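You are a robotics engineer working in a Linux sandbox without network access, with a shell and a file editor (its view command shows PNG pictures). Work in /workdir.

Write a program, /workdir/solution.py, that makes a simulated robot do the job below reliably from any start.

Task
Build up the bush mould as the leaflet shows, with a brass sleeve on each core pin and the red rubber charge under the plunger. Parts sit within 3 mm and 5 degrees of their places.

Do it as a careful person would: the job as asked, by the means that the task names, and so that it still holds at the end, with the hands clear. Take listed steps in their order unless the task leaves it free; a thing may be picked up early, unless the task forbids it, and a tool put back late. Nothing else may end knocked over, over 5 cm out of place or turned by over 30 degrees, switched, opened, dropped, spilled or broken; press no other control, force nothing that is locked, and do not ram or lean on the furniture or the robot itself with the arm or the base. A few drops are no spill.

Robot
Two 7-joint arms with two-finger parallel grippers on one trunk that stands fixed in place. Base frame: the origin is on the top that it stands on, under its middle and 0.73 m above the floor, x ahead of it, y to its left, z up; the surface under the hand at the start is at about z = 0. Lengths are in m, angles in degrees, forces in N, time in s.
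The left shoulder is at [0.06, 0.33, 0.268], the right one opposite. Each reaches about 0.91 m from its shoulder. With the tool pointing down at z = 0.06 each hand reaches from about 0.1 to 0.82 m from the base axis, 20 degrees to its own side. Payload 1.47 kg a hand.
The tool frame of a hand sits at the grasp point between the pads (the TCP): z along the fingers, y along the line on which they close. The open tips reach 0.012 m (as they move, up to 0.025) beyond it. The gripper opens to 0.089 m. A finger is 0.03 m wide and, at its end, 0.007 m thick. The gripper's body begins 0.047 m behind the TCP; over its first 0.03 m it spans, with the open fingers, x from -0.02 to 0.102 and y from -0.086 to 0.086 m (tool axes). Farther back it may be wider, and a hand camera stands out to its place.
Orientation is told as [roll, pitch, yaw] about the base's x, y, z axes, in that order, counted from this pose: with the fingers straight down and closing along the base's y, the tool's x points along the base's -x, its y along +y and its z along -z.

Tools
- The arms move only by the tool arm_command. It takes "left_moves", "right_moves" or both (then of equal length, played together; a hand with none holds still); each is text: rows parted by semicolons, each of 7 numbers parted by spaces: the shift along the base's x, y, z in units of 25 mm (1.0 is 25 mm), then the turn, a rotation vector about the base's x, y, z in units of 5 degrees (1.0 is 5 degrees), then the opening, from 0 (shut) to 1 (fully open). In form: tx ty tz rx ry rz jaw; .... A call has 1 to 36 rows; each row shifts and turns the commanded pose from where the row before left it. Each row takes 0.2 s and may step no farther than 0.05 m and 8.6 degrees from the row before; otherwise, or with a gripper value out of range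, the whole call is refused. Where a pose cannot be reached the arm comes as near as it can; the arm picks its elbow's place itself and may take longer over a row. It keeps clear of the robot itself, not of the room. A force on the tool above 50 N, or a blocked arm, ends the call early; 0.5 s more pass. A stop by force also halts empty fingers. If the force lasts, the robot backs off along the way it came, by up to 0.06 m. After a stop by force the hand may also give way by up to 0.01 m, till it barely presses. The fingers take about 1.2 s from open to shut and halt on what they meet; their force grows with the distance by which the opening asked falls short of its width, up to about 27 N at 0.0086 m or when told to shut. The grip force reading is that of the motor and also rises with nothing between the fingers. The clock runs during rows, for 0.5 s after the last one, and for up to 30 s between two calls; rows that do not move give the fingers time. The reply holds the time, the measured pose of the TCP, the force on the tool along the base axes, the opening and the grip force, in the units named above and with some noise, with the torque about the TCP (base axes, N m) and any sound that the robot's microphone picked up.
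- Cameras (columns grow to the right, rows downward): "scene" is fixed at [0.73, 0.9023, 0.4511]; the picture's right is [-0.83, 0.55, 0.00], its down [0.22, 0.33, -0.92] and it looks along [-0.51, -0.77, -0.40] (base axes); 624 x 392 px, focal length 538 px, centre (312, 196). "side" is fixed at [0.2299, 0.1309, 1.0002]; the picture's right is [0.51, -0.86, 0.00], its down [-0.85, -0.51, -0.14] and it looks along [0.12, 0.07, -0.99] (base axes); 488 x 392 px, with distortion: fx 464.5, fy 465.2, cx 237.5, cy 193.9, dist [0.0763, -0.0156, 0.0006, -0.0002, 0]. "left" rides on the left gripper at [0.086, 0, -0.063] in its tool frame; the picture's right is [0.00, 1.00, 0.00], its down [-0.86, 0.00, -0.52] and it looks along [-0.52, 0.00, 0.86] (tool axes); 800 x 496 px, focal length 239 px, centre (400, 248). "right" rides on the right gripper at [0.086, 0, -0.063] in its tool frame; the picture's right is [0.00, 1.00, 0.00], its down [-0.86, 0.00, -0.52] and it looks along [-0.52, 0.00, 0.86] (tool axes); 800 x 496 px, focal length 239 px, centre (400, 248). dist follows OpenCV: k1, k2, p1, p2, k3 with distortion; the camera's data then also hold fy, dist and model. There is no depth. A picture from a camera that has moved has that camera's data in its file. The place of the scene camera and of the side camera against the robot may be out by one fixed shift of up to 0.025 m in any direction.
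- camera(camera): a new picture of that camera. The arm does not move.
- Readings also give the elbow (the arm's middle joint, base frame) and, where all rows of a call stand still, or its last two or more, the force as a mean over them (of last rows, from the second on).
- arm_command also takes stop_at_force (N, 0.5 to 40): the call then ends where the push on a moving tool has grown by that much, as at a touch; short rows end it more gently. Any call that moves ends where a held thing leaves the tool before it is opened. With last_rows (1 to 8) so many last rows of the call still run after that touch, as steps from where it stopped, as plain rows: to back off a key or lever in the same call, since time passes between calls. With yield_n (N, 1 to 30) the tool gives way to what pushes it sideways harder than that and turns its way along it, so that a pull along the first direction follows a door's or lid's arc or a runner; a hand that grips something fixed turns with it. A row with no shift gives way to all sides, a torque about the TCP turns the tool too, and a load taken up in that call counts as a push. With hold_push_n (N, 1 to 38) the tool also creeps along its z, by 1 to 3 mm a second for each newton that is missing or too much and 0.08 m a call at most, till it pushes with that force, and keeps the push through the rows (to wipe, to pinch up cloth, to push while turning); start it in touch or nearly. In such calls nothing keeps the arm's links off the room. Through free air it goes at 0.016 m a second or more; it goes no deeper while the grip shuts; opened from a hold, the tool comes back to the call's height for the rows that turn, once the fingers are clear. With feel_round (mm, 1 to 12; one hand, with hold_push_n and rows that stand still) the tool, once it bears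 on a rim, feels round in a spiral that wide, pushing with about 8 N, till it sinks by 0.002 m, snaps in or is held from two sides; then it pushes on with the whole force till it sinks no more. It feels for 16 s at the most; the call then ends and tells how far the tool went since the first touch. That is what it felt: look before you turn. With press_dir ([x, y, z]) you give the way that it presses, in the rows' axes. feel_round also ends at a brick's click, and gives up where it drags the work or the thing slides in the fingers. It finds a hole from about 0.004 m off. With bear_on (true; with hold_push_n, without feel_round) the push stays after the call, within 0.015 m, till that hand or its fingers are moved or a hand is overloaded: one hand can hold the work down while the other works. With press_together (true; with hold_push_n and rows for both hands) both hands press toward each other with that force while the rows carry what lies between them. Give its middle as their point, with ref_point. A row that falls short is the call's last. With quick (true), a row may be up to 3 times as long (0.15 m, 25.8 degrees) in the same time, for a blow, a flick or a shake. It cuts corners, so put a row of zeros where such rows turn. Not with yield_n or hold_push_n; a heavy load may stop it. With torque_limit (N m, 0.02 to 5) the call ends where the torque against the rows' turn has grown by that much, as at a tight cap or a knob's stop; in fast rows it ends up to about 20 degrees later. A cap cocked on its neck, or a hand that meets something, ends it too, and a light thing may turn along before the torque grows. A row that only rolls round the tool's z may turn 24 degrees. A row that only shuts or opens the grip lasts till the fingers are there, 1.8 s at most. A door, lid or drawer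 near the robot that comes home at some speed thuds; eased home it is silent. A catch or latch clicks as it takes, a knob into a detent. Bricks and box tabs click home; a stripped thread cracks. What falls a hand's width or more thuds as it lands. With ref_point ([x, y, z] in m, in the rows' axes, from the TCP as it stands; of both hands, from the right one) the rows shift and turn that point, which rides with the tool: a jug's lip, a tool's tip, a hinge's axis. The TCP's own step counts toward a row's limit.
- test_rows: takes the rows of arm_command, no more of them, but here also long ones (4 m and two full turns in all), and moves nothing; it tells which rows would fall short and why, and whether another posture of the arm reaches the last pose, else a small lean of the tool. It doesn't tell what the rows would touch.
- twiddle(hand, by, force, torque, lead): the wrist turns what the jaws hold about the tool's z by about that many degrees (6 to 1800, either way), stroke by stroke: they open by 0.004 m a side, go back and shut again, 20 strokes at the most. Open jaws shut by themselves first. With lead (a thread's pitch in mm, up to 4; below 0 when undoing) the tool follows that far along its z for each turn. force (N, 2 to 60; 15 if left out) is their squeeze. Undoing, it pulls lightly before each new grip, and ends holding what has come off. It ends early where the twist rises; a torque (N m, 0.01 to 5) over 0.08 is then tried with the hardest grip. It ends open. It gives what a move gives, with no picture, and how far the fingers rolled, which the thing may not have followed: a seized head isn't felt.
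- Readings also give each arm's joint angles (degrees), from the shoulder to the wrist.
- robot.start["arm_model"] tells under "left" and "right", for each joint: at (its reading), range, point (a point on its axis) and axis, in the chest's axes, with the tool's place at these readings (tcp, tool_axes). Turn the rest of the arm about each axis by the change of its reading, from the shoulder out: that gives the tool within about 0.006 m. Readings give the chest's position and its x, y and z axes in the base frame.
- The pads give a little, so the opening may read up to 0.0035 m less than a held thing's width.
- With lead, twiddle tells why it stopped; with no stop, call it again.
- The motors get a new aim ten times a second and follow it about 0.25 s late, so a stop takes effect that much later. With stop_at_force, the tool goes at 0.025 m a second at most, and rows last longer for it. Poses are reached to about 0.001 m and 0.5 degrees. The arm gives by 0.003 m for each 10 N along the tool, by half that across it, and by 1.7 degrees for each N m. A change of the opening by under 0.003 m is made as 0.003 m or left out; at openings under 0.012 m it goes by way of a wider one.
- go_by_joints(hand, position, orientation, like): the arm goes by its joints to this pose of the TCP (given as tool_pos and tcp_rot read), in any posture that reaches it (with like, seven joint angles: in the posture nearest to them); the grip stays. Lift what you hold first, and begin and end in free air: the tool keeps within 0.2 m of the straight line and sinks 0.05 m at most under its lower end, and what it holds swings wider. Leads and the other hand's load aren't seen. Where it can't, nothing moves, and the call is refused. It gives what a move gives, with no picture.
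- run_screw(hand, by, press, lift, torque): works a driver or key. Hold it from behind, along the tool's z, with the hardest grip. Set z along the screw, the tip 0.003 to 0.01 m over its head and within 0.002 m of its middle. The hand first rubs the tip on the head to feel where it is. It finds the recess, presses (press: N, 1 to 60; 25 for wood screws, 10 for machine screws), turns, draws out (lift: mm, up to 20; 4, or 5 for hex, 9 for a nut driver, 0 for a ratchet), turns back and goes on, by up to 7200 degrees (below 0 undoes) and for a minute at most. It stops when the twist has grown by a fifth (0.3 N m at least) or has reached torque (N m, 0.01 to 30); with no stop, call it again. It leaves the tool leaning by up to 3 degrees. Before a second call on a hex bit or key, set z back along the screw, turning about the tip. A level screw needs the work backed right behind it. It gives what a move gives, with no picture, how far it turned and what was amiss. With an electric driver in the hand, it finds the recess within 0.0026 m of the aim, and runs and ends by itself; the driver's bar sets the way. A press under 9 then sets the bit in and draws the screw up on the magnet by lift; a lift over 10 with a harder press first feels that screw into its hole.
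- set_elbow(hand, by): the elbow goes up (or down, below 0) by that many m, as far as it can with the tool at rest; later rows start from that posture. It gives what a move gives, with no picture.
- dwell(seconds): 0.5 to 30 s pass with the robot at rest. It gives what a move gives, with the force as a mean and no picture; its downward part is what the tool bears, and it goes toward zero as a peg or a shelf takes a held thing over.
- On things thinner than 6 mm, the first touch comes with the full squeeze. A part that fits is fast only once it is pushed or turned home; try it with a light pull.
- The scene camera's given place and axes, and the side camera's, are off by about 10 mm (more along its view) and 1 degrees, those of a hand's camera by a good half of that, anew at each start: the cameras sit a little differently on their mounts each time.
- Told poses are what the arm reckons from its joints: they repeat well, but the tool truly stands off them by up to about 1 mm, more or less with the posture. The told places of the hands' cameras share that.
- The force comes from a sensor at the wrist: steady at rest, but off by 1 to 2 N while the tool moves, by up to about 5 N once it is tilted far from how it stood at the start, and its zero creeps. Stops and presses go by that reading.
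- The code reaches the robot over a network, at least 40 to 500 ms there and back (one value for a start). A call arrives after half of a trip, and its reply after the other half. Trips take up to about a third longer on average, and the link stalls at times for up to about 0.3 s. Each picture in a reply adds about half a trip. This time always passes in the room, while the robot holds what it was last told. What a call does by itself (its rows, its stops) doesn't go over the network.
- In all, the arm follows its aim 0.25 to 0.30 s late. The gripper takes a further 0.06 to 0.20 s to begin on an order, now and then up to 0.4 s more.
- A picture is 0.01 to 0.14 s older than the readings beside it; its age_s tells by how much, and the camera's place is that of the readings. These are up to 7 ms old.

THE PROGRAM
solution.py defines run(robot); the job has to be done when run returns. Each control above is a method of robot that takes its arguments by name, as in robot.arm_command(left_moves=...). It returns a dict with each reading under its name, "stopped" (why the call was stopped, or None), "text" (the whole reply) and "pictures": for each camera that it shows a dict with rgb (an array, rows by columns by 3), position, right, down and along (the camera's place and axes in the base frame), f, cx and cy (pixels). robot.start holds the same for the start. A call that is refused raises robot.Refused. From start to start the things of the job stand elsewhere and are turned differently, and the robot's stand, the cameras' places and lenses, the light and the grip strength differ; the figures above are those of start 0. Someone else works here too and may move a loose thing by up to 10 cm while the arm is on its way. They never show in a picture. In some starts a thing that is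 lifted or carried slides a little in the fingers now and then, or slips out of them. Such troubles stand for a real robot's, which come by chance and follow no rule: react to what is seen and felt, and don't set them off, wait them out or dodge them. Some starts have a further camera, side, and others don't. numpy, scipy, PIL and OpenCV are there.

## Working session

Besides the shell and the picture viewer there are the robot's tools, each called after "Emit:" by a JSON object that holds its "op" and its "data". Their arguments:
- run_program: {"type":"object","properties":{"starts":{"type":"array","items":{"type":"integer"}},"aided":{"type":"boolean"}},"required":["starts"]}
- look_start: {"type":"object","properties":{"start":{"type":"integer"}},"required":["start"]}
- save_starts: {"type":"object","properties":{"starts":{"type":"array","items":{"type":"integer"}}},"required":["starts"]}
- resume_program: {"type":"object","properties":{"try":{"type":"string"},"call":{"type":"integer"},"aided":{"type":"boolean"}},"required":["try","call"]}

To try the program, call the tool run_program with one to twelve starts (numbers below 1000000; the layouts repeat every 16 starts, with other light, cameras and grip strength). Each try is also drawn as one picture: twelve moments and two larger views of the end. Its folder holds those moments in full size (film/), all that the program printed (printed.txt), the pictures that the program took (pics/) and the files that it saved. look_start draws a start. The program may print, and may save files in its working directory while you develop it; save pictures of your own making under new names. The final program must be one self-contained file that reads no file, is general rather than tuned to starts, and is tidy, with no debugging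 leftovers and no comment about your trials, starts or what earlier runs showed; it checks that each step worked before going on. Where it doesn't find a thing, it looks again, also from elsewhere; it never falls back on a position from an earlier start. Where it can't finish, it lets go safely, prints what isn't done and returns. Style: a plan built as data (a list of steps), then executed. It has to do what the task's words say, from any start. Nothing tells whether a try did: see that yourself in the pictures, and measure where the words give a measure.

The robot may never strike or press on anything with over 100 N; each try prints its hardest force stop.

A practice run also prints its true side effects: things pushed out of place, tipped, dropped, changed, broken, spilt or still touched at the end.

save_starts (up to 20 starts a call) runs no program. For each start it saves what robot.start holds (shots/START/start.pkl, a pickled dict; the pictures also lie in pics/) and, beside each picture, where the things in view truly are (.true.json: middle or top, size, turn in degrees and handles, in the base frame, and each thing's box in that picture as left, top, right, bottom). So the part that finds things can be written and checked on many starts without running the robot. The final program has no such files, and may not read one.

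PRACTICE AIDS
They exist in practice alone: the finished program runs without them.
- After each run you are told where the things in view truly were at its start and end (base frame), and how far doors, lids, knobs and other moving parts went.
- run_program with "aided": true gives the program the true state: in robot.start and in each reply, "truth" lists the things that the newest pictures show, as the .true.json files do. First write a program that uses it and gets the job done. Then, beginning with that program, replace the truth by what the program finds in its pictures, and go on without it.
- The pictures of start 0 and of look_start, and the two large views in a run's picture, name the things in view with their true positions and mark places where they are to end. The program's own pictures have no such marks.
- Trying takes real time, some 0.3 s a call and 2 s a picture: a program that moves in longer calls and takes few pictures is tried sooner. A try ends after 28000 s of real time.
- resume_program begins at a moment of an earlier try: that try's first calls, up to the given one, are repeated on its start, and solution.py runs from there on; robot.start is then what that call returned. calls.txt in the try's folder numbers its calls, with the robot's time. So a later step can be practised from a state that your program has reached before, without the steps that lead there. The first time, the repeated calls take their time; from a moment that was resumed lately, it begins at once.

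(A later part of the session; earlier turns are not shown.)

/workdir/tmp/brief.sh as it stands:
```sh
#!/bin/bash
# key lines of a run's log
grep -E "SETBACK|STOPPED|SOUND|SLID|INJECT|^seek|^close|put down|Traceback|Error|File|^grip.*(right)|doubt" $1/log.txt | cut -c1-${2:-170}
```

Emit:
{"op": "run_program", "data": {"starts": [2,4,6,13], "aided": true}}

```text
start 2: the program ran to its end; ended at 1213 s after 535 calls; force stops 0; side effects: none; picture: runs/013_start2/film.png
truly, at the start (base frame, m): mould base middle [0.264, 0.358, 0.014], turned -41.0 degrees; core pin middle [0.377, 0.167, 0.026], turned 123.0 degrees; core pin middle [0.342, 0.144, 0.026], turned 123.0 degrees; core pin middle [0.306, 0.121, 0.026], turned 123.0 degrees; guide pin middle [0.39, 0.121, 0.036], turned 123.0 degrees; guide pin middle [0.344, 0.091, 0.036], turned 123.0 degrees; brass sleeve middle [0.429, 0.068, 0.013], turned -139.0 degrees; brass sleeve middle [0.313, 0.242, 0.013], turned 69.0 degrees; brass sleeve middle [0.264, 0.034, 0.013], turned -171.0 degrees; cavity plate middle [0.525, 0.447, 0.013], turned -100.0 degrees; transfer pot middle [0.58, 0.275, 0.012], turned 74.0 degrees; rubber charge middle [0.71, 0.38, 0.006], turned 4.0 degrees; mould plunger middle [0.387, 0.528, 0.014], turned -16.0 degrees; mould leaflet middle [0.631, 0.035, 0.133], turned -137.0 degrees; pin block middle [0.354, 0.125, 0.009], turned -147.0 degrees
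truly, at the end (base frame, m): mould base middle [0.264, 0.358, 0.014], turned -41.0 degrees; core pin middle [0.29, 0.336, 0.032], turned 173.0 degrees; core pin middle [0.264, 0.358, 0.032], turned 151.0 degrees; core pin middle [0.239, 0.38, 0.032], turned -143.0 degrees; guide pin middle [0.315, 0.313, 0.042], turned 128.0 degrees; guide pin middle [0.211, 0.403, 0.042], turned -165.0 degrees; brass sleeve middle [0.265, 0.358, 0.041], turned -151.0 degrees; brass sleeve middle [0.239, 0.381, 0.041], turned -64.0 degrees; brass sleeve middle [0.289, 0.336, 0.041], turned -154.0 degrees; cavity plate middle [0.263, 0.358, 0.041], turned 139.0 degrees; transfer pot middle [0.262, 0.358, 0.066], turned -41.0 degrees; rubber charge middle [0.265, 0.359, 0.065], turned -40.0 degrees; mould plunger middle [0.262, 0.358, 0.084], turned -41.0 degrees
core pin 1: dropped for the test
sleeve 1: dropped for the test
sleeve 3: something is in the way
guide pin 1: dropped for the test
cavity plate: it doesn't go in
plunger: dropped for the test
plunger: the plunger isn't where it was
The mould is built.

start 4: the program ran to its end; ended at 1527 s after 598 calls; force stops 0; side effects: none; picture: runs/013_start4/film.png
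truly, at the start (base frame, m): mould base middle [0.255, 0.27, 0.014], turned 2.0 degrees; core pin middle [0.392, 0.206, 0.026], turned 125.0 degrees; core pin middle [0.358, 0.182, 0.026], turned 125.0 degrees; core pin middle [0.324, 0.158, 0.026], turned 125.0 degrees; guide pin middle [0.407, 0.16, 0.036], turned 125.0 degrees; guide pin middle [0.361, 0.128, 0.036], turned 125.0 degrees; brass sleeve middle [0.382, 0.458, 0.013], turned -141.0 degrees; brass sleeve middle [0.529, 0.311, 0.013], turned -57.0 degrees; brass sleeve middle [0.334, 0.408, 0.013], turned 176.0 degrees; cavity plate middle [0.47, 0.367, 0.013], turned -144.0 degrees; transfer pot middle [0.608, 0.3, 0.012], turned 47.0 degrees; rubber charge middle [0.529, 0.175, 0.006], turned -171.0 degrees; mould plunger middle [0.487, 0.578, 0.014], turned 170.0 degrees; pin block middle [0.371, 0.163, 0.009], turned -145.0 degrees; mould leaflet middle [0.658, 0.063, 0.133], turned -140.0 degrees; rubber puck middle [0.619, 0.583, 0.006], turned 135.0 degrees
truly, at the end (base frame, m): mould base middle [0.255, 0.269, 0.014], turned 2.0 degrees; core pin middle [0.255, 0.269, 0.032], turned 134.0 degrees; core pin middle [0.221, 0.268, 0.032], turned 137.0 degrees; core pin middle [0.289, 0.27, 0.032], turned -9.0 degrees; guide pin middle [0.186, 0.267, 0.042], turned 121.0 degrees; guide pin middle [0.376, 0.108, 0.021], turned -64.0 degrees; brass sleeve middle [0.221, 0.268, 0.041], turned -155.0 degrees; brass sleeve middle [0.255, 0.269, 0.041], turned -39.0 degrees; brass sleeve middle [0.289, 0.27, 0.041], turned -65.0 degrees; cavity plate middle [0.47, 0.367, 0.013], turned -144.0 degrees; transfer pot middle [0.608, 0.3, 0.012], turned 47.0 degrees; rubber charge middle [0.529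, 0.175, 0.006], turned -171.0 degrees; mould plunger middle [0.487, 0.578, 0.014], turned 170.0 degrees
core pin 1: the hand was stopped on its way up
core pin 1: dropped for the test
sleeve 1: dropped for the test
guide pin 1: dropped for the test
guide pin 2: the grip missed
guide pin 2: there is no room for the hand
guide pin 2: the grip missed
guide pin 2: the hand didn't get where it was sent
guide pin 2: the hand didn't get where it was sent
guide pin 2: the hand didn't get where it was sent
guide pin 2: the hand didn't get where it was sent
guide pin 2: the hand didn't get where it was sent
guide pin 2: the hand didn't get where it was sent
guide pin 2: the hand didn't get where it was sent
guide pin 2: the hand didn't get where it was sent
guide pin 2: the hand didn't get where it was sent
Not done: guide pin 2, cavity plate, transfer pot, rubber charge, plunger

start 6: the program ran to its end; ended at 1168 s after 523 calls; force stops 0; side effects: none; picture: runs/013_start6/film.png
truly, at the start (base frame, m): mould base middle [0.579, 0.043, 0.014], turned 89.0 degrees; core pin middle [0.405, 0.08, 0.026], turned 103.0 degrees; core pin middle [0.364, 0.071, 0.026], turned 103.0 degrees; core pin middle [0.323, 0.062, 0.026], turned 103.0 degrees; guide pin middle [0.402, 0.032, 0.036], turned 103.0 degrees; guide pin middle [0.347, 0.02, 0.036], turned 103.0 degrees; brass sleeve middle [0.589, -0.089, 0.013], turned 141.0 degrees; brass sleeve middle [0.479, -0.052, 0.013], turned -138.0 degrees; brass sleeve middle [0.334, 0.139, 0.013], turned -31.0 degrees; cavity plate middle [0.736, 0.079, 0.013], turned 175.0 degrees; transfer pot middle [0.748, -0.027, 0.012], turned 168.0 degrees; rubber charge middle [0.711, 0.274, 0.006],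 turned -107.0 degrees; mould plunger middle [0.57, 0.251, 0.014], turned 26.0 degrees; pin block middle [0.369, 0.049, 0.009], turned -167.0 degrees; mould leaflet middle [0.673, -0.219, 0.133], turned -178.0 degrees
truly, at the end (base frame, m): mould base middle [0.579, 0.043, 0.014], turned 89.0 degrees; core pin middle [0.579, 0.009, 0.032], turned 145.0 degrees; core pin middle [0.579, 0.043, 0.032], turned 77.0 degrees; core pin middle [0.58, 0.077, 0.032], turned 84.0 degrees; guide pin middle [0.58, 0.112, 0.042], turned 76.0 degrees; guide pin middle [0.578, -0.026, 0.042], turned 91.0 degrees; brass sleeve middle [0.58, 0.077, 0.041], turned -68.0 degrees; brass sleeve middle [0.579, 0.009, 0.041], turned 177.0 degrees; brass sleeve middle [0.579, 0.042, 0.041], turned -92.0 degrees; cavity plate middle [0.579, 0.043, 0.041], turned 89.0 degrees; transfer pot middle [0.58, 0.044, 0.066], turned 89.0 degrees; rubber charge middle [0.58, 0.043, 0.065], turned 90.0 degrees; mould plunger middle [0.58, 0.044, 0.084], turned -91.0 degrees
core pin 1: dropped for the test
sleeve 1: dropped for the test
guide pin 1: dropped for the test
plunger: dropped for the test
The mould is built.

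start 13: the program ran to its end; ended at 1599 s after 612 calls; force stops 0; side effects: none; picture: runs/013_start13/film.png
truly, at the start (base frame, m): mould base middle [0.554, -0.016, 0.014], turned -31.0 degrees; core pin middle [0.398, 0.074, 0.026], turned 95.0 degrees; core pin middle [0.356, 0.07, 0.026], turned 95.0 degrees; core pin middle [0.315, 0.066, 0.026], turned 95.0 degrees; guide pin middle [0.389, 0.027, 0.036], turned 95.0 degrees; guide pin middle [0.333, 0.021, 0.036], turned 95.0 degrees; brass sleeve middle [0.356, -0.035, 0.013], turned -144.0 degrees; brass sleeve middle [0.56, 0.157, 0.013], turned 16.0 degrees; brass sleeve middle [0.444, 0.169, 0.013], turned -159.0 degrees; cavity plate middle [0.607, 0.25, 0.013], turned 19.0 degrees; transfer pot middle [0.771, -0.017, 0.012], turned -19.0 degrees; rubber charge middle [0.425, 0.225, 0.006], turned 29.0 degrees; mould plunger middle [0.808, 0.194, 0.014], turned -95.0 degrees; pin block middle [0.359, 0.047, 0.009], turned -175.0 degrees; mould leaflet middle [0.636, -0.238, 0.133], turned -179.0 degrees
truly, at the end (base frame, m): mould base middle [0.554, -0.017, 0.014], turned -31.0 degrees; core pin middle [0.583, -0.034, 0.032], turned 145.0 degrees; core pin middle [0.554, -0.017, 0.032], turned 104.0 degrees; core pin middle [0.525, 0.001, 0.032], turned 116.0 degrees; guide pin middle [0.496, 0.02, 0.042], turned -155.0 degrees; guide pin middle [0.613, -0.052, 0.042], turned 118.0 degrees; brass sleeve middle [0.583, -0.034, 0.041], turned 125.0 degrees; brass sleeve middle [0.525, 0.001, 0.041], turned -53.0 degrees; brass sleeve middle [0.554, -0.017, 0.041], turned 125.0 degrees; cavity plate middle [0.555, -0.016, 0.041], turned -31.0 degrees;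 transfer pot middle [0.555, -0.016, 0.066], turned -31.0 degrees; rubber charge middle [0.555, -0.016, 0.065], turned -32.0 degrees; mould plunger middle [0.556, -0.016, 0.084], turned 148.0 degrees
core pin 1: dropped for the test
sleeve 1: dropped for the test
guide pin 1: dropped for the test
plunger: dropped for the test
The mould is built.
```

```bash
cd /workdir; for s in 2 13; do echo "-- $s"; tmp/brief.sh runs/013_start$s 150 | grep -v "^close\|doubt"; done; echo; grep -v "^    " runs/013_start4/log.txt | sed -n '/INJECTED DROP guide/,$p' | grep -v "^seen base\|^hold  \|true-est" | cut -c1-170 | head -70
```

```text
-- 2
INJECTED DROP core pin
SETBACK dropped for the test
seek core pin [375, 177, 39]u 0.72*0.54 [375, 177, 39]u 0.72*0.38 [377, 167, 25]uS 0.45*0.60
STOPPED stopped in row 3 (left hand): it sank and bears again, or is held from two sides; the commanded pose is now the measured one
STOPPED stopped in row 3 (left hand): it sank and bears again, or is held from two sides; the commanded pose is now the measured one
SOUND ['heard: thud']
INJECTED DROP brass sleeve
SETBACK dropped for the test
seek brass sleeve [363, 198, 8]l 0.77*0.60 [357, 197, 12]u 0.46*0.65 [264, 358, 41]uS 0.24*0.60
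STOPPED stopped in row 3 (left hand): it sank and bears again, or is held from two sides; the commanded pose is now the measured one
hold SLID px 3.5 (0.32, '(0.0 0.3 0.0 | 0.1 -0.0 -0.0)') (0.7, '(-2.1 1.2 0.5 | 0.1 0.1 -0.0)')
put down (311.1 465.6 7.4 | -1.0 89.8 152.3)
seek brass sleeve [302, 462, 8]l 0.80*0.66 [303, 458, 12]u 0.37*0.62 [239, 380, 41]uS 0.20*0.60
hold SLID px 3.7 (0.28, '(-0.1 0.0 -0.1 | -0.0 0.0 0.0)') (0.65, '(-1.8 1.3 0.1 | 0.0 0.7 -0.0)')
STOPPED stopped in row 11 (left hand): the held thing left the tool; the commanded pose is now the measured one
SETBACK something is in the way
seek brass sleeve [336, 446, 8]l 0.82*0.66 [334, 446, 12]u 0.38*0.72 [239, 380, 44]u 0.23*0.60
put down (299.9 459.6 1.0 | 179.8 0.2 -0.0)
INJECTED DROP guide pin
SETBACK dropped for the test
seek guide pin [397, 145, 50]u 0.75*0.64 [397, 145, 50]u 0.75*0.40 [588, 258, 31]l 0.52*0.44
STOPPED stopped in row 3 (left hand): it sank and bears again, or is held from two sides; the commanded pose is now the measured one
STOPPED stopped in row 3 (left hand): it sank and bears again, or is held from two sides; the commanded pose is now the measured one
STOPPED stopped in row 3 (left hand): it sank and bears again, or is held from two sides; the commanded pose is now the measured one
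SETBACK it doesn't go in
hold SLID px 5.5 (0.31, '(-0.7 0.3 0.3 | -0.5 0.2 -0.0)') (0.62, '(-0.3 0.8 3.6 | -0.3 -2.0 0.0)')
STOPPED stopped in row 3 (left hand): it sank and bears again, or is held from two sides; the commanded pose is now the measured one
INJECTED DROP plunger
SETBACK dropped for the test
seek plunger [389, 537, 14]u 0.61*0.75 [239, 381, 92]u 0.32*0.51 [266, 361, 85]uS 0.25*0.60
SETBACK the plunger isn't where it was
seek plunger [298, 522, 14]u 0.68*0.73 [266, 362, 85]uS 0.25*0.60 [240, 383, 92]u 0.31*0.46
hold SLID px 3.8 (0.3, '(0.1 -0.1 0.0 | -0.1 -0.0 0.0)') (0.61, '(1.7 0.2 0.5 | -0.4 1.1 0.0)')
hold SLID px 3.7 (0.57, '(-0.0 -0.2 -0.0 | -0.0 0.0 0.0)') (0.76, '(-2.0 1.2 3.0 | 0.2 -2.0 0.0)')
STOPPED stopped in row 3 (left hand): it sank and bears again, or is held from two sides; the commanded pose is now the measured one
-- 13
INJECTED DROP core pin
SETBACK dropped for the test
seek core pin [399, 74, 26]uS 0.74*0.60 [567, -26, 33]l 0.37*0.29 [435, 227, 16]l 0.27*0.37
INJECTED DROP brass sleeve
SETBACK dropped for the test
seek brass sleeve [609, 212, 8]l 0.76*0.62 [606, 208, 12]u 0.39*0.68 [526, 1, 44]u 0.23*0.60
seek brass sleeve [609, 212, 8]l 0.72*0.45 [604, 214, 12]u 0.53*0.44 [924, -60, 8]l 0.47*0.43
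seek brass sleeve [584, -34, 44]u 0.32*0.60 [917, -61, 12]u 0.54*0.30 [938, -74, 8]l 0.49*0.32
seek brass sleeve [612, 208, 8]l 0.59*0.39 [924, -67, 8]l 0.59*0.33 [993, -66, 8]l 0.56*0.31
grip right 0.93 (0.0 0.0 17.0 | 0.0 0.0 0.0) 0.016 0.03 0
grip right 0.93 (0.0 0.0 17.0 | 0.0 0.0 0.0) 0.016 0.03 0
hold SLID px 5.6 (0.0, '(-0.2 0.0 -0.3 | 0.0 -0.1 -0.0)') (0.73, '(-5.3 0.1 0.2 | -0.1 0.1 0.1)')
put down (586.1 90.7 8.0 | 23.0 89.6 140.3)
seek brass sleeve [582, 80, 8]l 0.86*0.61 [577, 81, 12]u 0.39*0.56 [526, 1, 45]u 0.19*0.60
put down (580.4 80.1 0.9 | -139.9 0.2 -0.1)
hold SLID px 9.5 (0.23, '(0.0 0.0 0.0 | -0.0 0.0 -0.0)') (0.62, '(4.7 0.2 2.2 | 0.0 -3.1 -0.1)')
INJECTED DROP guide pin
SETBACK dropped for the test
seek guide pin [399, 55, 25]l 0.68*0.64 [394, 34, 25]l 0.48*0.48 [390, 27, 36]uS 0.32*0.60
put down (620.1 79.6 0.5 | -120.3 -0.3 0.0)
INJECTED DROP plunger
SETBACK dropped for the test
seek plunger [784, 170, 14]u 0.65*0.78 [554, -18, 85]uS 0.25*0.60 [771, 147, 14]u 0.19*0.62
put down (620.0 99.9 1.5 | 159.8 -0.2 -0.2)

INJECTED DROP guide pin
SETBACK dropped for the test
elbow
elbow
seen pin block 0.83 (371.4 163.0 0.0 | -145.3 0.0 0.0) moved 0.9
in socket guide pin (0.0 -0.0 -1.1 | 0.0 0.0 0.0) 0.19
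in socket guide pin (-0.0 0.0 1.0 | -0.0 -0.0 -0.0) 0.26
in socket guide pin (0.0 -0.0 -0.3 | -0.0 0.0 0.0) 0.0758938419188735
seek guide pin [375, 107, 25]l 0.52*0.43 [185, 266, 42]uS 0.26*0.60 [431, 328, 33]l 0.40*0.37
elbow
seen pin block 0.85 (371.3 162.9 0.0 | -145.3 0.0 0.0) moved 0.2
in socket guide pin (-0.0 0.1 1.7 | -0.0 -0.0 -0.1) 0.16
in socket guide pin (-0.0 -0.0 2.3 | 0.0 -0.0 0.0) 0.20
in socket guide pin (-0.1 -0.0 -0.3 | -0.0 -0.0 0.0) 0.08516558639707326
close guide pin [376, 107, 25]l 0.61*0.44 [185, 266, 42]uS 0.20*0.60 [361, 128, 36]uS 0.16*0.60
grip left 1.19 (0.0 0.0 55.4 | 0.0 -14.0 0.0) 0.014 0.028 0
seen pin block 0.79 (370.8 162.6 0.0 | -145.1 0.0 0.0) moved 0.8
seen pin block 0.80 (370.7 162.4 0.0 | -145.1 0.0 0.0) moved 0.3
at pick (0.5 0.1 -0.7 | 0.2 0.1 -0.1)
seen pin block 0.83 (371.1 162.1 0.0 | -145.0 0.0 0.0) moved 0.6
at mouth (-0.1 0.3 0.1 | 0.3 -0.2 -0.0)
underside at 8 0.0101
before release (-0.6 0.5 0.1 | 150.0 -0.3 0.1)
in socket guide pin (-0.1 -0.0 0.3 | -0.0 -0.1 0.0) 0.82
==== done: guide pin 1
grip right 2.05 (-10.9 0.0 19.5 | 0.0 -38.0 0.0) 0.014 0.04 0.0
elbow
   doubt guide pin 0.53 (391.5 77.8 25.0 | 120.2 90.0 0.0)
   search guide pin [373, 110, 25]l 0.45*0.46 [357, 136, 25]l 0.23*0.23
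seen guide pin 0.53 (391.5 77.8 25.0 | 120.2 90.0 0.0) moved 1.3
   doubt guide pin 0.55 (390.9 77.6 25.0 | 119.9 90.0 0.0)
   search guide pin [372, 111, 25]l 0.46*0.47 [362, 128, 25]l 0.30*0.23
seen guide pin 0.55 (390.9 77.6 25.0 | 119.9 90.0 0.0) moved 0.5
at pick (0.3 0.3 -0.0 | 0.2 0.1 -0.1)
SETBACK the grip missed
elbow
elbow
elbow
seen pin block 0.74 (370.4 163.5 0.0 | -145.3 0.0 0.0) moved 1.8
in socket guide pin (0.0 0.0 -0.1 | 0.0 0.0 -0.0) 0.08520042242424826
in socket guide pin (0.2 0.1 5.5 | -0.0 0.2 -0.0) 0.15
in socket guide pin (-0.0 -0.0 0.0 | -0.0 -0.0 0.0) 0.04289131813877127
seek guide pin [521, -26, 7]l 0.52*0.52 [496, 31, 7]l 0.40*0.40 [374, 109, 25]l 0.43*0.37
elbow
elbow
in socket guide pin (-0.0 0.0 -2.8 | -0.0 -0.0 -0.0) 0.15
in socket guide pin (0.0 0.0 -3.0 | -0.0 0.0 -0.0) 0.40
in socket guide pin (-0.0 -0.0 -0.0 | -0.0 -0.0 0.0) 0.017728124936972026
close guide pin [361, 129, 33]u 0.40*0.60 [407, 160, 36]uS 0.15*0.60 [324, 272, 42]uS 0.02*0.60
elbow
elbow
elbow
in socket guide pin (0.0 0.0 -2.0 | -0.0 0.0 -0.0) 0.15
in socket guide pin (0.0 -0.1 4.1 | 0.0 0.0 0.1) 0.28
in socket guide pin (-0.0 -0.0 0.0 | -0.0 -0.0 0.0) 0.020634187660734143
close guide pin [360, 129, 40]u 0.28*0.60 [496, 32, 7]l 0.38*0.32 [514, 48, 7]l 0.39*0.30
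elbow
elbow
elbow
seen pin block 0.74 (370.3 163.5 0.0 | -145.3 0.0 0.0) moved 0.2
in socket guide pin (-0.0 -0.0 -0.1 | 0.0 -0.0 0.0) 0.08840963416797021
in socket guide pin (0.2 -0.0 4.9 | -0.0 0.2 0.0) 0.15
in socket guide pin (0.0 0.0 -0.1 | -0.0 0.0 -0.0) 0.07971142789783241
close guide pin [374, 109, 25]l 0.41*0.36 [360, 129, 41]u 0.15*0.60 [389, 85, 7]l 0.24*0.29
elbow
elbow
elbow
elbow
in socket guide pin (-0.0 0.1 1.5 | -0.0 0.0 -0.1) 0.17
in socket guide pin (-0.1 0.0 -1.6 | 0.0 -0.0 -0.0) 0.14
```

```bash
cd /workdir && ls && ls runs | tail -20 && cat build.sh && wc -l src/*.py && tail -60 runs/013_start4/log.txt | cut -c1-220
```

```text
__pycache__
build.sh
pics
runs
shots
solution.py
src
src_v3
start0
tmp
008_start3
008_start6
008_start8
009_start1
009_start3
009_start5
009_start8
010_start12
010_start13
010_start7
010_start9
011_start2
011_start4
011_start6
012_start2
012_start4
013_start13
013_start2
013_start4
013_start6
#!/bin/bash
# ./build.sh [final]
cd /workdir
if [ "$1" = final ]; then cat src/[a-y]_*.py | grep -v '#DEV' > solution.py; else cat src/[a-z]_*.py > solution.py; fi
python -m py_compile solution.py && wc -l solution.py
   92 src/a_geometry.py
  218 src/b_shapes.py
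   31 src/c_steps.py
  206 src/d_arm.py
  190 src/e_sight.py
  200 src/f_search.py
  226 src/g_plan.py
  145 src/h_bench.py
  185 src/i_hands.py
  296 src/j_job.py
   78 src/z_dev.py
 1867 total
SETBACK the hand didn't get where it was sent
elbow
    1456.9 l (391.5 76.9 168.1 | 89.4 0.1 0.0) F[-0.1, 0.3, 0.1] T[-0.07, -0.03, -0.01] w40.0 g0 j[100, 107, -175] 
    1459.7 l (324.8 68.5 179.4 | 144.6 -0.2 0.0) F[0.4, 0.8, 0.2] T[-0.14, 0.04, -0.02] w40.0 g0 j[92, 114, -121] 
    view 183
elbow
    1462.1 l (324.8 68.3 179.8 | 144.5 -0.1 0.0) F[-0.1, 0.7, 0.5] T[-0.13, -0.02, -0.02] w40.0 g0 j[32, 109, -162] 
    1464.8 l (391.5 76.3 166.9 | 89.4 0.0 -0.2) F[-0.2, 0.2, 0.6] T[-0.05, -0.04, -0.01] w40.0 g0 j[100, 107, -175] 
SETBACK the hand didn't get where it was sent
elbow
    1465.9 l (391.8 76.4 166.8 | 89.4 -0.1 -0.2) F[0.2, 0.7, 0.7] T[-0.13, 0.01, -0.01] w40.0 g0 j[100, 107, -175] 
    1468.7 l (324.5 68.3 180.7 | 144.2 0.2 -0.3) F[0.2, 0.4, 0.2] T[-0.09, 0.01, -0.01] w40.0 g0 j[92, 115, -121] 
    view 184
elbow
    1471.1 l (324.5 68.0 180.5 | 144.2 0.3 -0.2) F[0.1, 0.3, 0.3] T[-0.06, 0.01, -0.01] w40.0 g0 j[38, 110, -160] 
    1473.7 l (392.5 76.0 167.1 | 89.7 0.3 -0.1) F[0.3, 0.6, 0.3] T[-0.12, 0.02, -0.01] w40.0 g0 j[100, 107, -175] 
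SETBACK the hand didn't get where it was sent
elbow
    1474.8 l (392.0 76.0 166.9 | 89.7 0.2 -0.1) F[0.1, 0.7, 0.4] T[-0.13, 0.0, -0.01] w40.0 g0 j[100, 107, -175] 
    1477.6 l (325.1 69.3 179.9 | 144.5 0.0 0.2) F[-0.1, 0.3, 0.3] T[-0.07, -0.03, -0.02] w40.0 g0 j[92, 114, -122] 
    view 185
elbow
    1480.0 l (324.6 69.1 180.4 | 144.5 0.0 0.0) F[0.1, 0.1, 0.4] T[-0.04, 0.01, 0.0] w40.0 g0 j[38, 109, -160] 
    1482.5 l (391.7 76.2 167.4 | 89.3 -0.2 -0.3) F[-0.2, 0.7, 0.4] T[-0.13, -0.04, -0.02] w40.0 g0 j[100, 107, -175] 
SETBACK the hand didn't get where it was sent
elbow
    1483.7 l (391.8 76.2 167.4 | 89.4 -0.1 -0.3) F[0.3, 0.6, 0.6] T[-0.1, 0.02, -0.02] w40.0 g0 j[100, 107, -175] 
    1486.5 l (324.8 68.6 179.8 | 144.8 0.0 0.1) F[0.2, 0.1, 0.2] T[-0.03, 0.01, -0.01] w40.0 g0 j[92, 114, -122] 
    view 186
elbow
    1488.9 l (324.4 68.3 179.6 | 144.7 0.0 0.1) F[0.2, 0.4, 0.0] T[-0.08, 0.01, -0.01] w40.0 g0 j[36, 109, -160] 
    1491.5 l (392.3 76.5 167.9 | 89.3 0.2 -0.2) F[0.0, 0.6, 0.3] T[-0.12, -0.01, -0.01] w40.0 g0 j[100, 107, -176] 
SETBACK the hand didn't get where it was sent
elbow
    1492.7 l (391.6 76.4 167.7 | 89.3 0.0 -0.2) F[0.2, 0.5, 0.2] T[-0.1, 0.02, -0.02] w40.0 g0 j[100, 107, -176] 
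    1495.5 l (324.8 68.4 178.8 | 145.0 0.3 0.2) F[0.0, 0.4, 0.6] T[-0.09, -0.01, 0.0] w40.0 g0 j[92, 115, -121] 
    view 187
elbow
    1497.9 l (325.1 68.2 180.1 | 144.8 0.0 0.3) F[0.2, 0.4, 0.5] T[-0.07, 0.01, -0.01] w40.0 g0 j[32, 109, -162] 
    1500.6 l (392.8 76.3 167.7 | 89.5 0.3 0.1) F[0.3, 0.4, 0.4] T[-0.08, 0.03, -0.01] w40.0 g0 j[100, 106, -176] 
SETBACK the hand didn't get where it was sent
elbow
    1501.7 l (392.3 76.2 167.6 | 89.5 0.2 0.1) F[0.2, 0.6, 0.3] T[-0.11, 0.01, -0.01] w40.0 g0 j[100, 106, -176] 
    1504.5 l (324.6 69.0 180.4 | 144.7 -0.1 -0.5) F[0.1, 0.5, 0.5] T[-0.09, -0.02, 0.0] w40.0 g0 j[92, 114, -121] 
    view 188
elbow
    1506.9 l (324.6 68.7 180.1 | 144.6 -0.1 -0.5) F[0.0, 0.7, 0.2] T[-0.12, -0.02, -0.01] w40.0 g0 j[34, 109, -160] 
    1509.5 l (392.0 75.6 167.8 | 89.4 0.3 0.1) F[0.1, 0.5, 0.4] T[-0.1, -0.01, -0.01] w40.0 g0 j[100, 106, -176] 
SETBACK the hand didn't get where it was sent
elbow
    1510.7 l (391.6 75.5 167.6 | 89.3 0.1 0.1) F[0.2, 0.4, 0.5] T[-0.08, 0.01, 0.0] w40.0 g0 j[100, 106, -176] 
    1513.5 l (324.2 69.2 180.6 | 145.0 0.0 -0.2) F[0.2, 0.8, 0.8] T[-0.14, 0.02, -0.01] w40.0 g0 j[92, 115, -121] 
    view 189
elbow
    1516.0 l (324.0 68.4 180.9 | 144.9 0.1 -0.2) F[0.2, 0.4, 0.7] T[-0.08, 0.0, -0.02] w40.0 g0 j[29, 109, -162] 
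    1518.8 l (392.3 76.3 167.6 | 89.4 -0.2 -0.1) F[0.4, 0.4, 0.3] T[-0.08, 0.04, -0.01] w40.0 g0 j[100, 106, -176] 
SETBACK the hand didn't get where it was sent
elbow
    1519.9 l (391.9 76.2 167.5 | 89.3 -0.2 -0.1) F[0.2, 0.4, 0.3] T[-0.09, 0.02, -0.01] w40.0 g0 j[100, 106, -176] 
    1526.5 l (186.5 602.0 399.5 | -114.8 0.1 0.0) F[0.4, 0.2, 0.5] T[-0.05, 0.04, -0.02] w40.0 g0 j[113, 94, -153] 
```

```bash
cd /workdir && cat src/a_geometry.py src/b_shapes.py src/c_steps.py
```

```text
"""Builds up the bush mould as its leaflet shows.

The hand cameras find the parts by their known outlines. Each part is looked at from close by, gripped,
measured again in the fingers, set in its place by feel and checked there before the next one is taken.
"""
import itertools
from dataclasses import dataclass, field, replace

import cv2
import numpy as np
from scipy.spatial.transform import Rotation

# ---------------------------------------------------------------------------------------------------
# Poses: 4 x 4 matrices, lengths in metres, angles in degrees
# ---------------------------------------------------------------------------------------------------

MM = 0.001
DOWN = np.diag([-1.0, 1.0, -1.0, 1.0])


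def pose(x=0.0, y=0.0, z=0.0, yaw=0.0, pitch=0.0, roll=0.0):
    out = np.eye(4)
    out[:3, :3] = Rotation.from_euler("ZYX", [yaw, pitch, roll], degrees=True).as_matrix()
    out[:3, 3] = x, y, z
    return out


def twist(step):
    """The pose made of a shift and a rotation vector in radians."""
    out = np.eye(4)
    out[:3, :3] = Rotation.from_rotvec(step[3:]).as_matrix()
    out[:3, 3] = step[:3]
    return out


def inverse(frame):
    return np.linalg.inv(frame)


def apply(frame, points):
    return np.asarray(points) @ frame[:3, :3].T + frame[:3, 3]


def shifted(frame, x=0.0, y=0.0, z=0.0):
    out = frame.copy()
    out[:3, 3] += x, y, z
    return out


def heading(frame):
    return np.degrees(np.arctan2(frame[1, 0], frame[0, 0]))


def tilt(frame):
    return np.degrees(np.arccos(np.clip(frame[2, 2], -1, 1)))


def angle_between(a, b):
    return np.degrees(Rotation.from_matrix(a[:3, :3].T @ b[:3, :3]).magnitude())


def distance(a, b):
    return float(np.linalg.norm(a[:3, 3] - b[:3, 3]))


def wrap(angle, period=360.0):
    return (angle + period / 2) % period - period / 2


def unit(vectors):
    return vectors / (np.linalg.norm(vectors, axis=-1, keepdims=True) + 1e-12)


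def spaced(start, end, step):
    """Points along a segment, about a step apart, ends included."""
    count = max(2, int(np.linalg.norm(np.subtract(end, start)) / step) + 2)
    return np.linspace(start, end, count)


def corners(low, high):
    return np.array(list(itertools.product(*zip(low, high))))


def circle(x, y, z, radius, count):
    angles = np.arange(count) * 2 * np.pi / count
    return np.c_[x + radius * np.cos(angles), y + radius * np.sin(angles), np.full(count, z)]


class Setback(Exception):
    """Something didn't go as planned; the step may be tried again."""


# ---------------------------------------------------------------------------------------------------
# The things on the bench; each one's frame lies under its middle, x along its length
# ---------------------------------------------------------------------------------------------------

@dataclass(frozen=True)
class Shape:
    name: str
    colour: str
    height: float
    boxes: tuple = ()   # length, width, bottom, top; the topmost last
    holes: tuple = ()   # x, y, radius
    pocket: tuple = ()  # length, width
    rounding: float = 0.0
    radius: float = 0.0
    bore: float = 0.0

    @property
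    def width(self):
        return 2 * self.radius or self.boxes[-1][1]

    @property
    def length(self):
        return 2 * self.radius or self.boxes[-1][0]


CORE_PLACES, GUIDE_PLACES = (-0.034, 0.0, 0.034), (-0.069, 0.069)
CORE_STORE = ((-0.042, -0.023), (0.0, -0.023), (0.042, -0.023))
GUIDE_STORE = ((-0.028, 0.023), (0.028, 0.023))
STORE_FLOOR, CHAMFER, TAPER = 0.004, 0.001, 0.0012

GUIDE_HOLES = tuple((x, 0, 0.0073) for x in GUIDE_PLACES)
BASE = Shape("base", "dark", 0.028, ((0.170, 0.080, 0, 0.028),),
             GUIDE_HOLES + tuple((x, 0, 0.00525) for x in CORE_PLACES))
PLATE = Shape("cavity plate", "steel", 0.026, ((0.170, 0.054, 0, 0.026),),
              GUIDE_HOLES + tuple((x, 0, 0.013) for x in CORE_PLACES))
POT = Shape("transfer pot", "blue", 0.024, ((0.170, 0.054, 0, 0.024),), GUIDE_HOLES, (0.092, 0.030))
CHARGE = Shape("rubber charge", "red", 0.011, ((0.078, 0.022, 0, 0.011),), rounding=0.002)
PLUNGER = Shape("plunger", "steel", 0.027, ((0.090, 0.028, 0, 0.017), (0.104, 0.042, 0.017, 0.027)))
BLOCK = Shape("pin block", "", 0.018, ((0.125, 0.080, 0, 0.018),),
              tuple((*at, 0.006) for at in CORE_STORE) + tuple((*at, 0.008) for at in GUIDE_STORE))
CORE_PIN = Shape("core pin", "steel", 0.043, radius=0.005)
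GUIDE_PIN = Shape("guide pin", "dark", 0.064, radius=0.007)
SLEEVE = Shape("brass sleeve", "brass", 0.025, radius=0.008, bore=0.0054)
LEAFLET = Shape("leaflet", "", 0.265)
STORES = {CORE_PIN: CORE_STORE, GUIDE_PIN: GUIDE_STORE}


def on_leaflet(x, up):
    """The point of the leaflet's leaning face that lies so far up from its foot."""
    return np.array([x, -0.0965 + up * np.cos(np.radians(62)), up * np.sin(np.radians(62))])


LEAFLET_RULES = (0.0, 0.009, 0.096, 0.184, 0.270, 0.301)


def straight_edges(shape):
    if shape is LEAFLET:
        return ([(on_leaflet(-0.2, up), on_leaflet(0.2, up)) for up in LEAFLET_RULES]
                + [(on_leaflet(x, 0.009), on_leaflet(x, 0.27)) for x in (-0.21, -0.201, 0, 0.201, 0.21)])
    boxes = shape.boxes + ((shape.pocket + (shape.height, shape.height),) if shape.pocket else ())
    edges = []
    for length, width, bottom, top in boxes:
        ends = np.unique(corners((-length / 2, -width / 2, bottom), (length / 2, width / 2, top)), axis=0)
        edges += [(a, b) for a, b in itertools.combinations(ends, 2) if np.count_nonzero(a != b) == 1]
    return edges


def along_edges(edges, step):
    """Points along straight edges, and the edges' directions there."""
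    points = [spaced(a, b, step) for a, b in edges]
    return (np.vstack([(row[1:] + row[:-1]) / 2 for row in points]),
            np.vstack([unit(np.diff(row, axis=0)) for row in points]))


def along_loop(loop, step):
    """Evenly spaced points along a closed line, and its directions there."""
    loop = np.vstack([loop, loop[:1]])
    run = np.r_[0, np.cumsum(np.linalg.norm(np.diff(loop, axis=0), axis=1))]
    at = np.linspace(0, run[-1], max(10, int(run[-1] / step)), endpoint=False) + 1e-6
    segment = np.searchsorted(run, at) - 1
    directions = unit(loop[segment + 1] - loop[segment])
    return loop[segment] + directions * (at - run[segment])[:, None], directions


def hole_mouth(x, y, z, radius, eye):
    """The rim of a chamfered bore as it shows from an eye, drawn on the face around it."""
    throat = circle(x, y, z - CHAMFER, radius, 32)
    seen = throat + (eye - throat) * CHAMFER / max(eye[2] - z + CHAMFER, 0.005) - (x, y, z)
    out = np.linalg.norm(seen, axis=1, keepdims=True)
    return seen * np.minimum(1, (radius + CHAMFER) / out) + (x, y, z)


def silhouette(shape, eye):
    """The outer line of a rod or a rounded box as it shows from an eye."""
    if shape.radius:
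        taper, length = (0.0, 0.0) if shape.bore else (TAPER, 0.0025)
        hull = np.vstack([circle(0, 0, z, shape.radius - inset, 40) for z, inset in
                          ((0, taper), (length, 0), (shape.height - length, 0), (shape.height, taper))])
    else:
        half = np.array([shape.length, shape.width, shape.height]) / 2 - shape.rounding
        ball = np.vstack([circle(0, 0, np.sin(up), np.cos(up), 12) for up in np.radians(range(-90, 91, 18))])
        hull = (corners(-half, half)[:, None] + shape.rounding * ball).reshape(-1, 3) + (0, 0, shape.height / 2)
    ahead = unit(np.array([0, 0, shape.height / 2]) - eye)
    across = np.linalg.svd(ahead[None])[2][1:]
    flat = (hull - eye) @ across.T / ((hull - eye) @ ahead)[:, None]
    return hull[cv2.convexHull(flat.astype(np.float32), returnPoints=False)[:, 0]]


def outline(shape, eye, step):
    """The edges that can show from an eye: points, directions and whether the left side is the darker one."""
    if shape.radius or shape.rounding:
        parts = [(*along_loop(silhouette(shape, eye), step / 2), False)]
        for z, facing in ((shape.height, 1), (0.0, -1)):
            if shape.radius and facing * (eye[2] - z) > 0.3 * np.hypot(*eye[:2]):
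                end = circle(0, 0, z, shape.bore or shape.radius - TAPER, 32)[::facing]
                parts.append((*along_loop(end, step / 2), bool(shape.bore)))
    else:
        parts = [(*along_edges(straight_edges(shape), step * (3 if shape is LEAFLET else 1)), False)]
        if eye[2] > shape.height:
            parts += [(*along_loop(hole_mouth(x, y, shape.height, radius, eye), step), True)
                      for x, y, radius in shape.holes]
    return (np.vstack([part[0] for part in parts]), np.vstack([part[1] for part in parts]),
            np.concatenate([np.full(len(part[0]), part[2]) for part in parts]))


def crosses_box(eye, points, low, high):
    """Which of the sight lines from an eye to points pass through a box."""
    rays = points - eye + 1e-12
    near, far = (np.asarray(low) - eye) / rays, (np.asarray(high) - eye) / rays
    return np.maximum(np.minimum(near, far).max(1), 0) < np.minimum(np.maximum(near, far).min(1), 1)


def crosses_rod(eye, points, radius, bottom, top):
    rays = points - eye + 1e-12
    limits = np.sort(np.c_[(bottom - eye[2]) / rays[:, 2], (top - eye[2]) / rays[:, 2]], axis=1).clip(0, 1)
    nearest = np.clip(-(rays[:, :2] @ eye[:2]) / (rays[:, :2] ** 2).sum(1), *limits.T)
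    return (limits[:, 0] < limits[:, 1]) & (np.linalg.norm(eye[:2] + nearest[:, None] * rays[:, :2], axis=1) < radius)


@dataclass(eq=False)
class Thing:
    shape: Shape
    pose: np.ndarray
    holder: object = None  # the block or the base that it is set into

    @property
    def middle(self):
        return apply(self.pose, (0, 0, self.shape.height / 2))

    @property
    def bottom(self):
        return self.skin()[:, 2].min()

    @property
    def top(self):
        return self.skin()[:, 2].max()

    @property
    def upright(self):
        return tilt(self.pose) < 20

    def contains(self, points, grown=0.0):
        shape, local = self.shape, apply(inverse(self.pose), points)
        aside = (np.linalg.norm(local[..., :2], axis=-1) - shape.radius if shape.radius else
                 (np.abs(local[..., :2]) - (shape.length / 2, shape.width / 2)).max(-1))
        return np.maximum(aside, np.abs(local[..., 2] - shape.height / 2) - shape.height / 2) < grown

    def overlaps(self, other):
        return self.shape is not LEAFLET and (other.contains(self.skin(), -0.003).any() or other.contains(self.middle))

    def hides(self, eye, points, grown=0.0):
        """Which points are hidden from an eye by this thing, taken so much larger."""
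        shape, back = self.shape, inverse(self.pose)
        eye, points = apply(back, eye), apply(back, points)
        if shape.radius:
            return crosses_rod(eye, points, shape.radius + grown + 0.3 * MM, 0, shape.height)
        hidden, inset = np.zeros(len(points), bool), 0.2 * MM + shape.rounding / 3 - grown
        for length, width, bottom, top in shape.boxes:
            half = np.array([length, width]) / 2 - inset
            hidden |= crosses_box(eye, points, (*-half, bottom + inset), (*half, top - inset))
        if shape.pocket:
            half = np.array(shape.pocket) / 2
            inside = (np.abs(points[:, :2]) < half).all(1) & (points[:, 2] > 0.004)
            hidden &= ~(inside & crosses_box(eye, points, (*-half, shape.height - 0.1 * MM), (*half, shape.height)))
        return hidden

    def skin(self):
        """Points all over its surface."""
        shape = self.shape
        if shape is LEAFLET:
            far = 1 if np.linalg.norm(apply(self.pose, (1, 0, 0))) > np.linalg.norm(apply(self.pose, (-1, 0, 0))) else -1
            ups = np.linspace(0, 0.301, 26)
            face = [spaced(on_leaflet(-0.215 * far, up), on_leaflet(0.6 * far, up), 0.012) for up in ups]
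            cheek = [spaced(row[0], (row[0, 0], 0.1, row[0, 2]), 0.012) for row in face]
            return apply(self.pose, np.vstack(face + cheek))
        if shape.radius:
            return apply(self.pose, np.vstack([circle(0, 0, z, shape.radius, 10)
                                               for z in np.linspace(0, shape.height, 10)]))
        points = [along_edges(straight_edges(shape), 0.005)[0]]
        points += [spaced((-shape.length / 2, y, shape.height), (shape.length / 2, y, shape.height), 0.007)
                   for y in np.arange(-shape.width / 2, shape.width / 2, 0.007)]
        return apply(self.pose, np.vstack(points))


def settled(shape, turn):
    """A thing's pose when it is turned so and rests on the level, with its middle over the origin."""
    thing = Thing(shape, turn)
    return shifted(turn, *-thing.middle[:2], -thing.bottom)


def on_side(shape):
    """The pose of a thing that has fallen over and lies along x."""
    if shape.radius:
        return settled(shape, pose(pitch=90))
    foot, head = shape.boxes[0], shape.boxes[-1]
    return settled(shape, pose(roll=np.degrees(np.arctan2(head[2] or 1, (head[1] - foot[1]) / 2))))


# ---------------------------------------------------------------------------------------------------
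# The plan: the leaflet's steps in their order
# ---------------------------------------------------------------------------------------------------

@dataclass(frozen=True)
class Step:
    title: str
    shape: Shape
    x: float      # its place along the base
    seat: float   # the height of its underside once it is home
    mouth: float  # the height of its underside when it first meets the mould
    floor: float  # the height of the face that the fingers have to stay above
    tips: tuple   # how far down the part the fingers may reach, the best first
    follows_pot: float = 0.0  # the share of the pot's play on its guide pins that its place goes along with

    @property
    def hides_mould(self):
        """Whether the part is so large that the camera can't see the mould past it."""
        return self.shape.length > 0.1


PLAN = ([Step(f"core pin {n}", CORE_PIN, x, 0.010, 0.028, 0.028, (0.027,)) for n, x in enumerate(CORE_PLACES, 1)]
        + [Step(f"sleeve {n}", SLEEVE, x, 0.028, 0.053, 0.028, (0.009, 0.013)) for n, x in enumerate(CORE_PLACES, 1)]
        + [Step(f"guide pin {n}", GUIDE_PIN, x, 0.010, 0.028, 0.028, (0.044,)) for n, x in enumerate(GUIDE_PLACES, 1)]
        + [Step("cavity plate", PLATE, 0, 0.028, 0.074, 0.028, (0.009, 0.014)),
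           Step("transfer pot", POT, 0, 0.054, 0.074, 0.054, (0.008, 0.013)),
           Step("rubber charge", CHARGE, 0, 0.060, 0.078, 0.078, (0.005,), follows_pot=0.5),
           Step("plunger", PLUNGER, 0, 0.071, 0.078, 0.078, (0.014,), follows_pot=0.8)])
TOLERANCE, TURN_TOLERANCE = 0.003, 5.0
```

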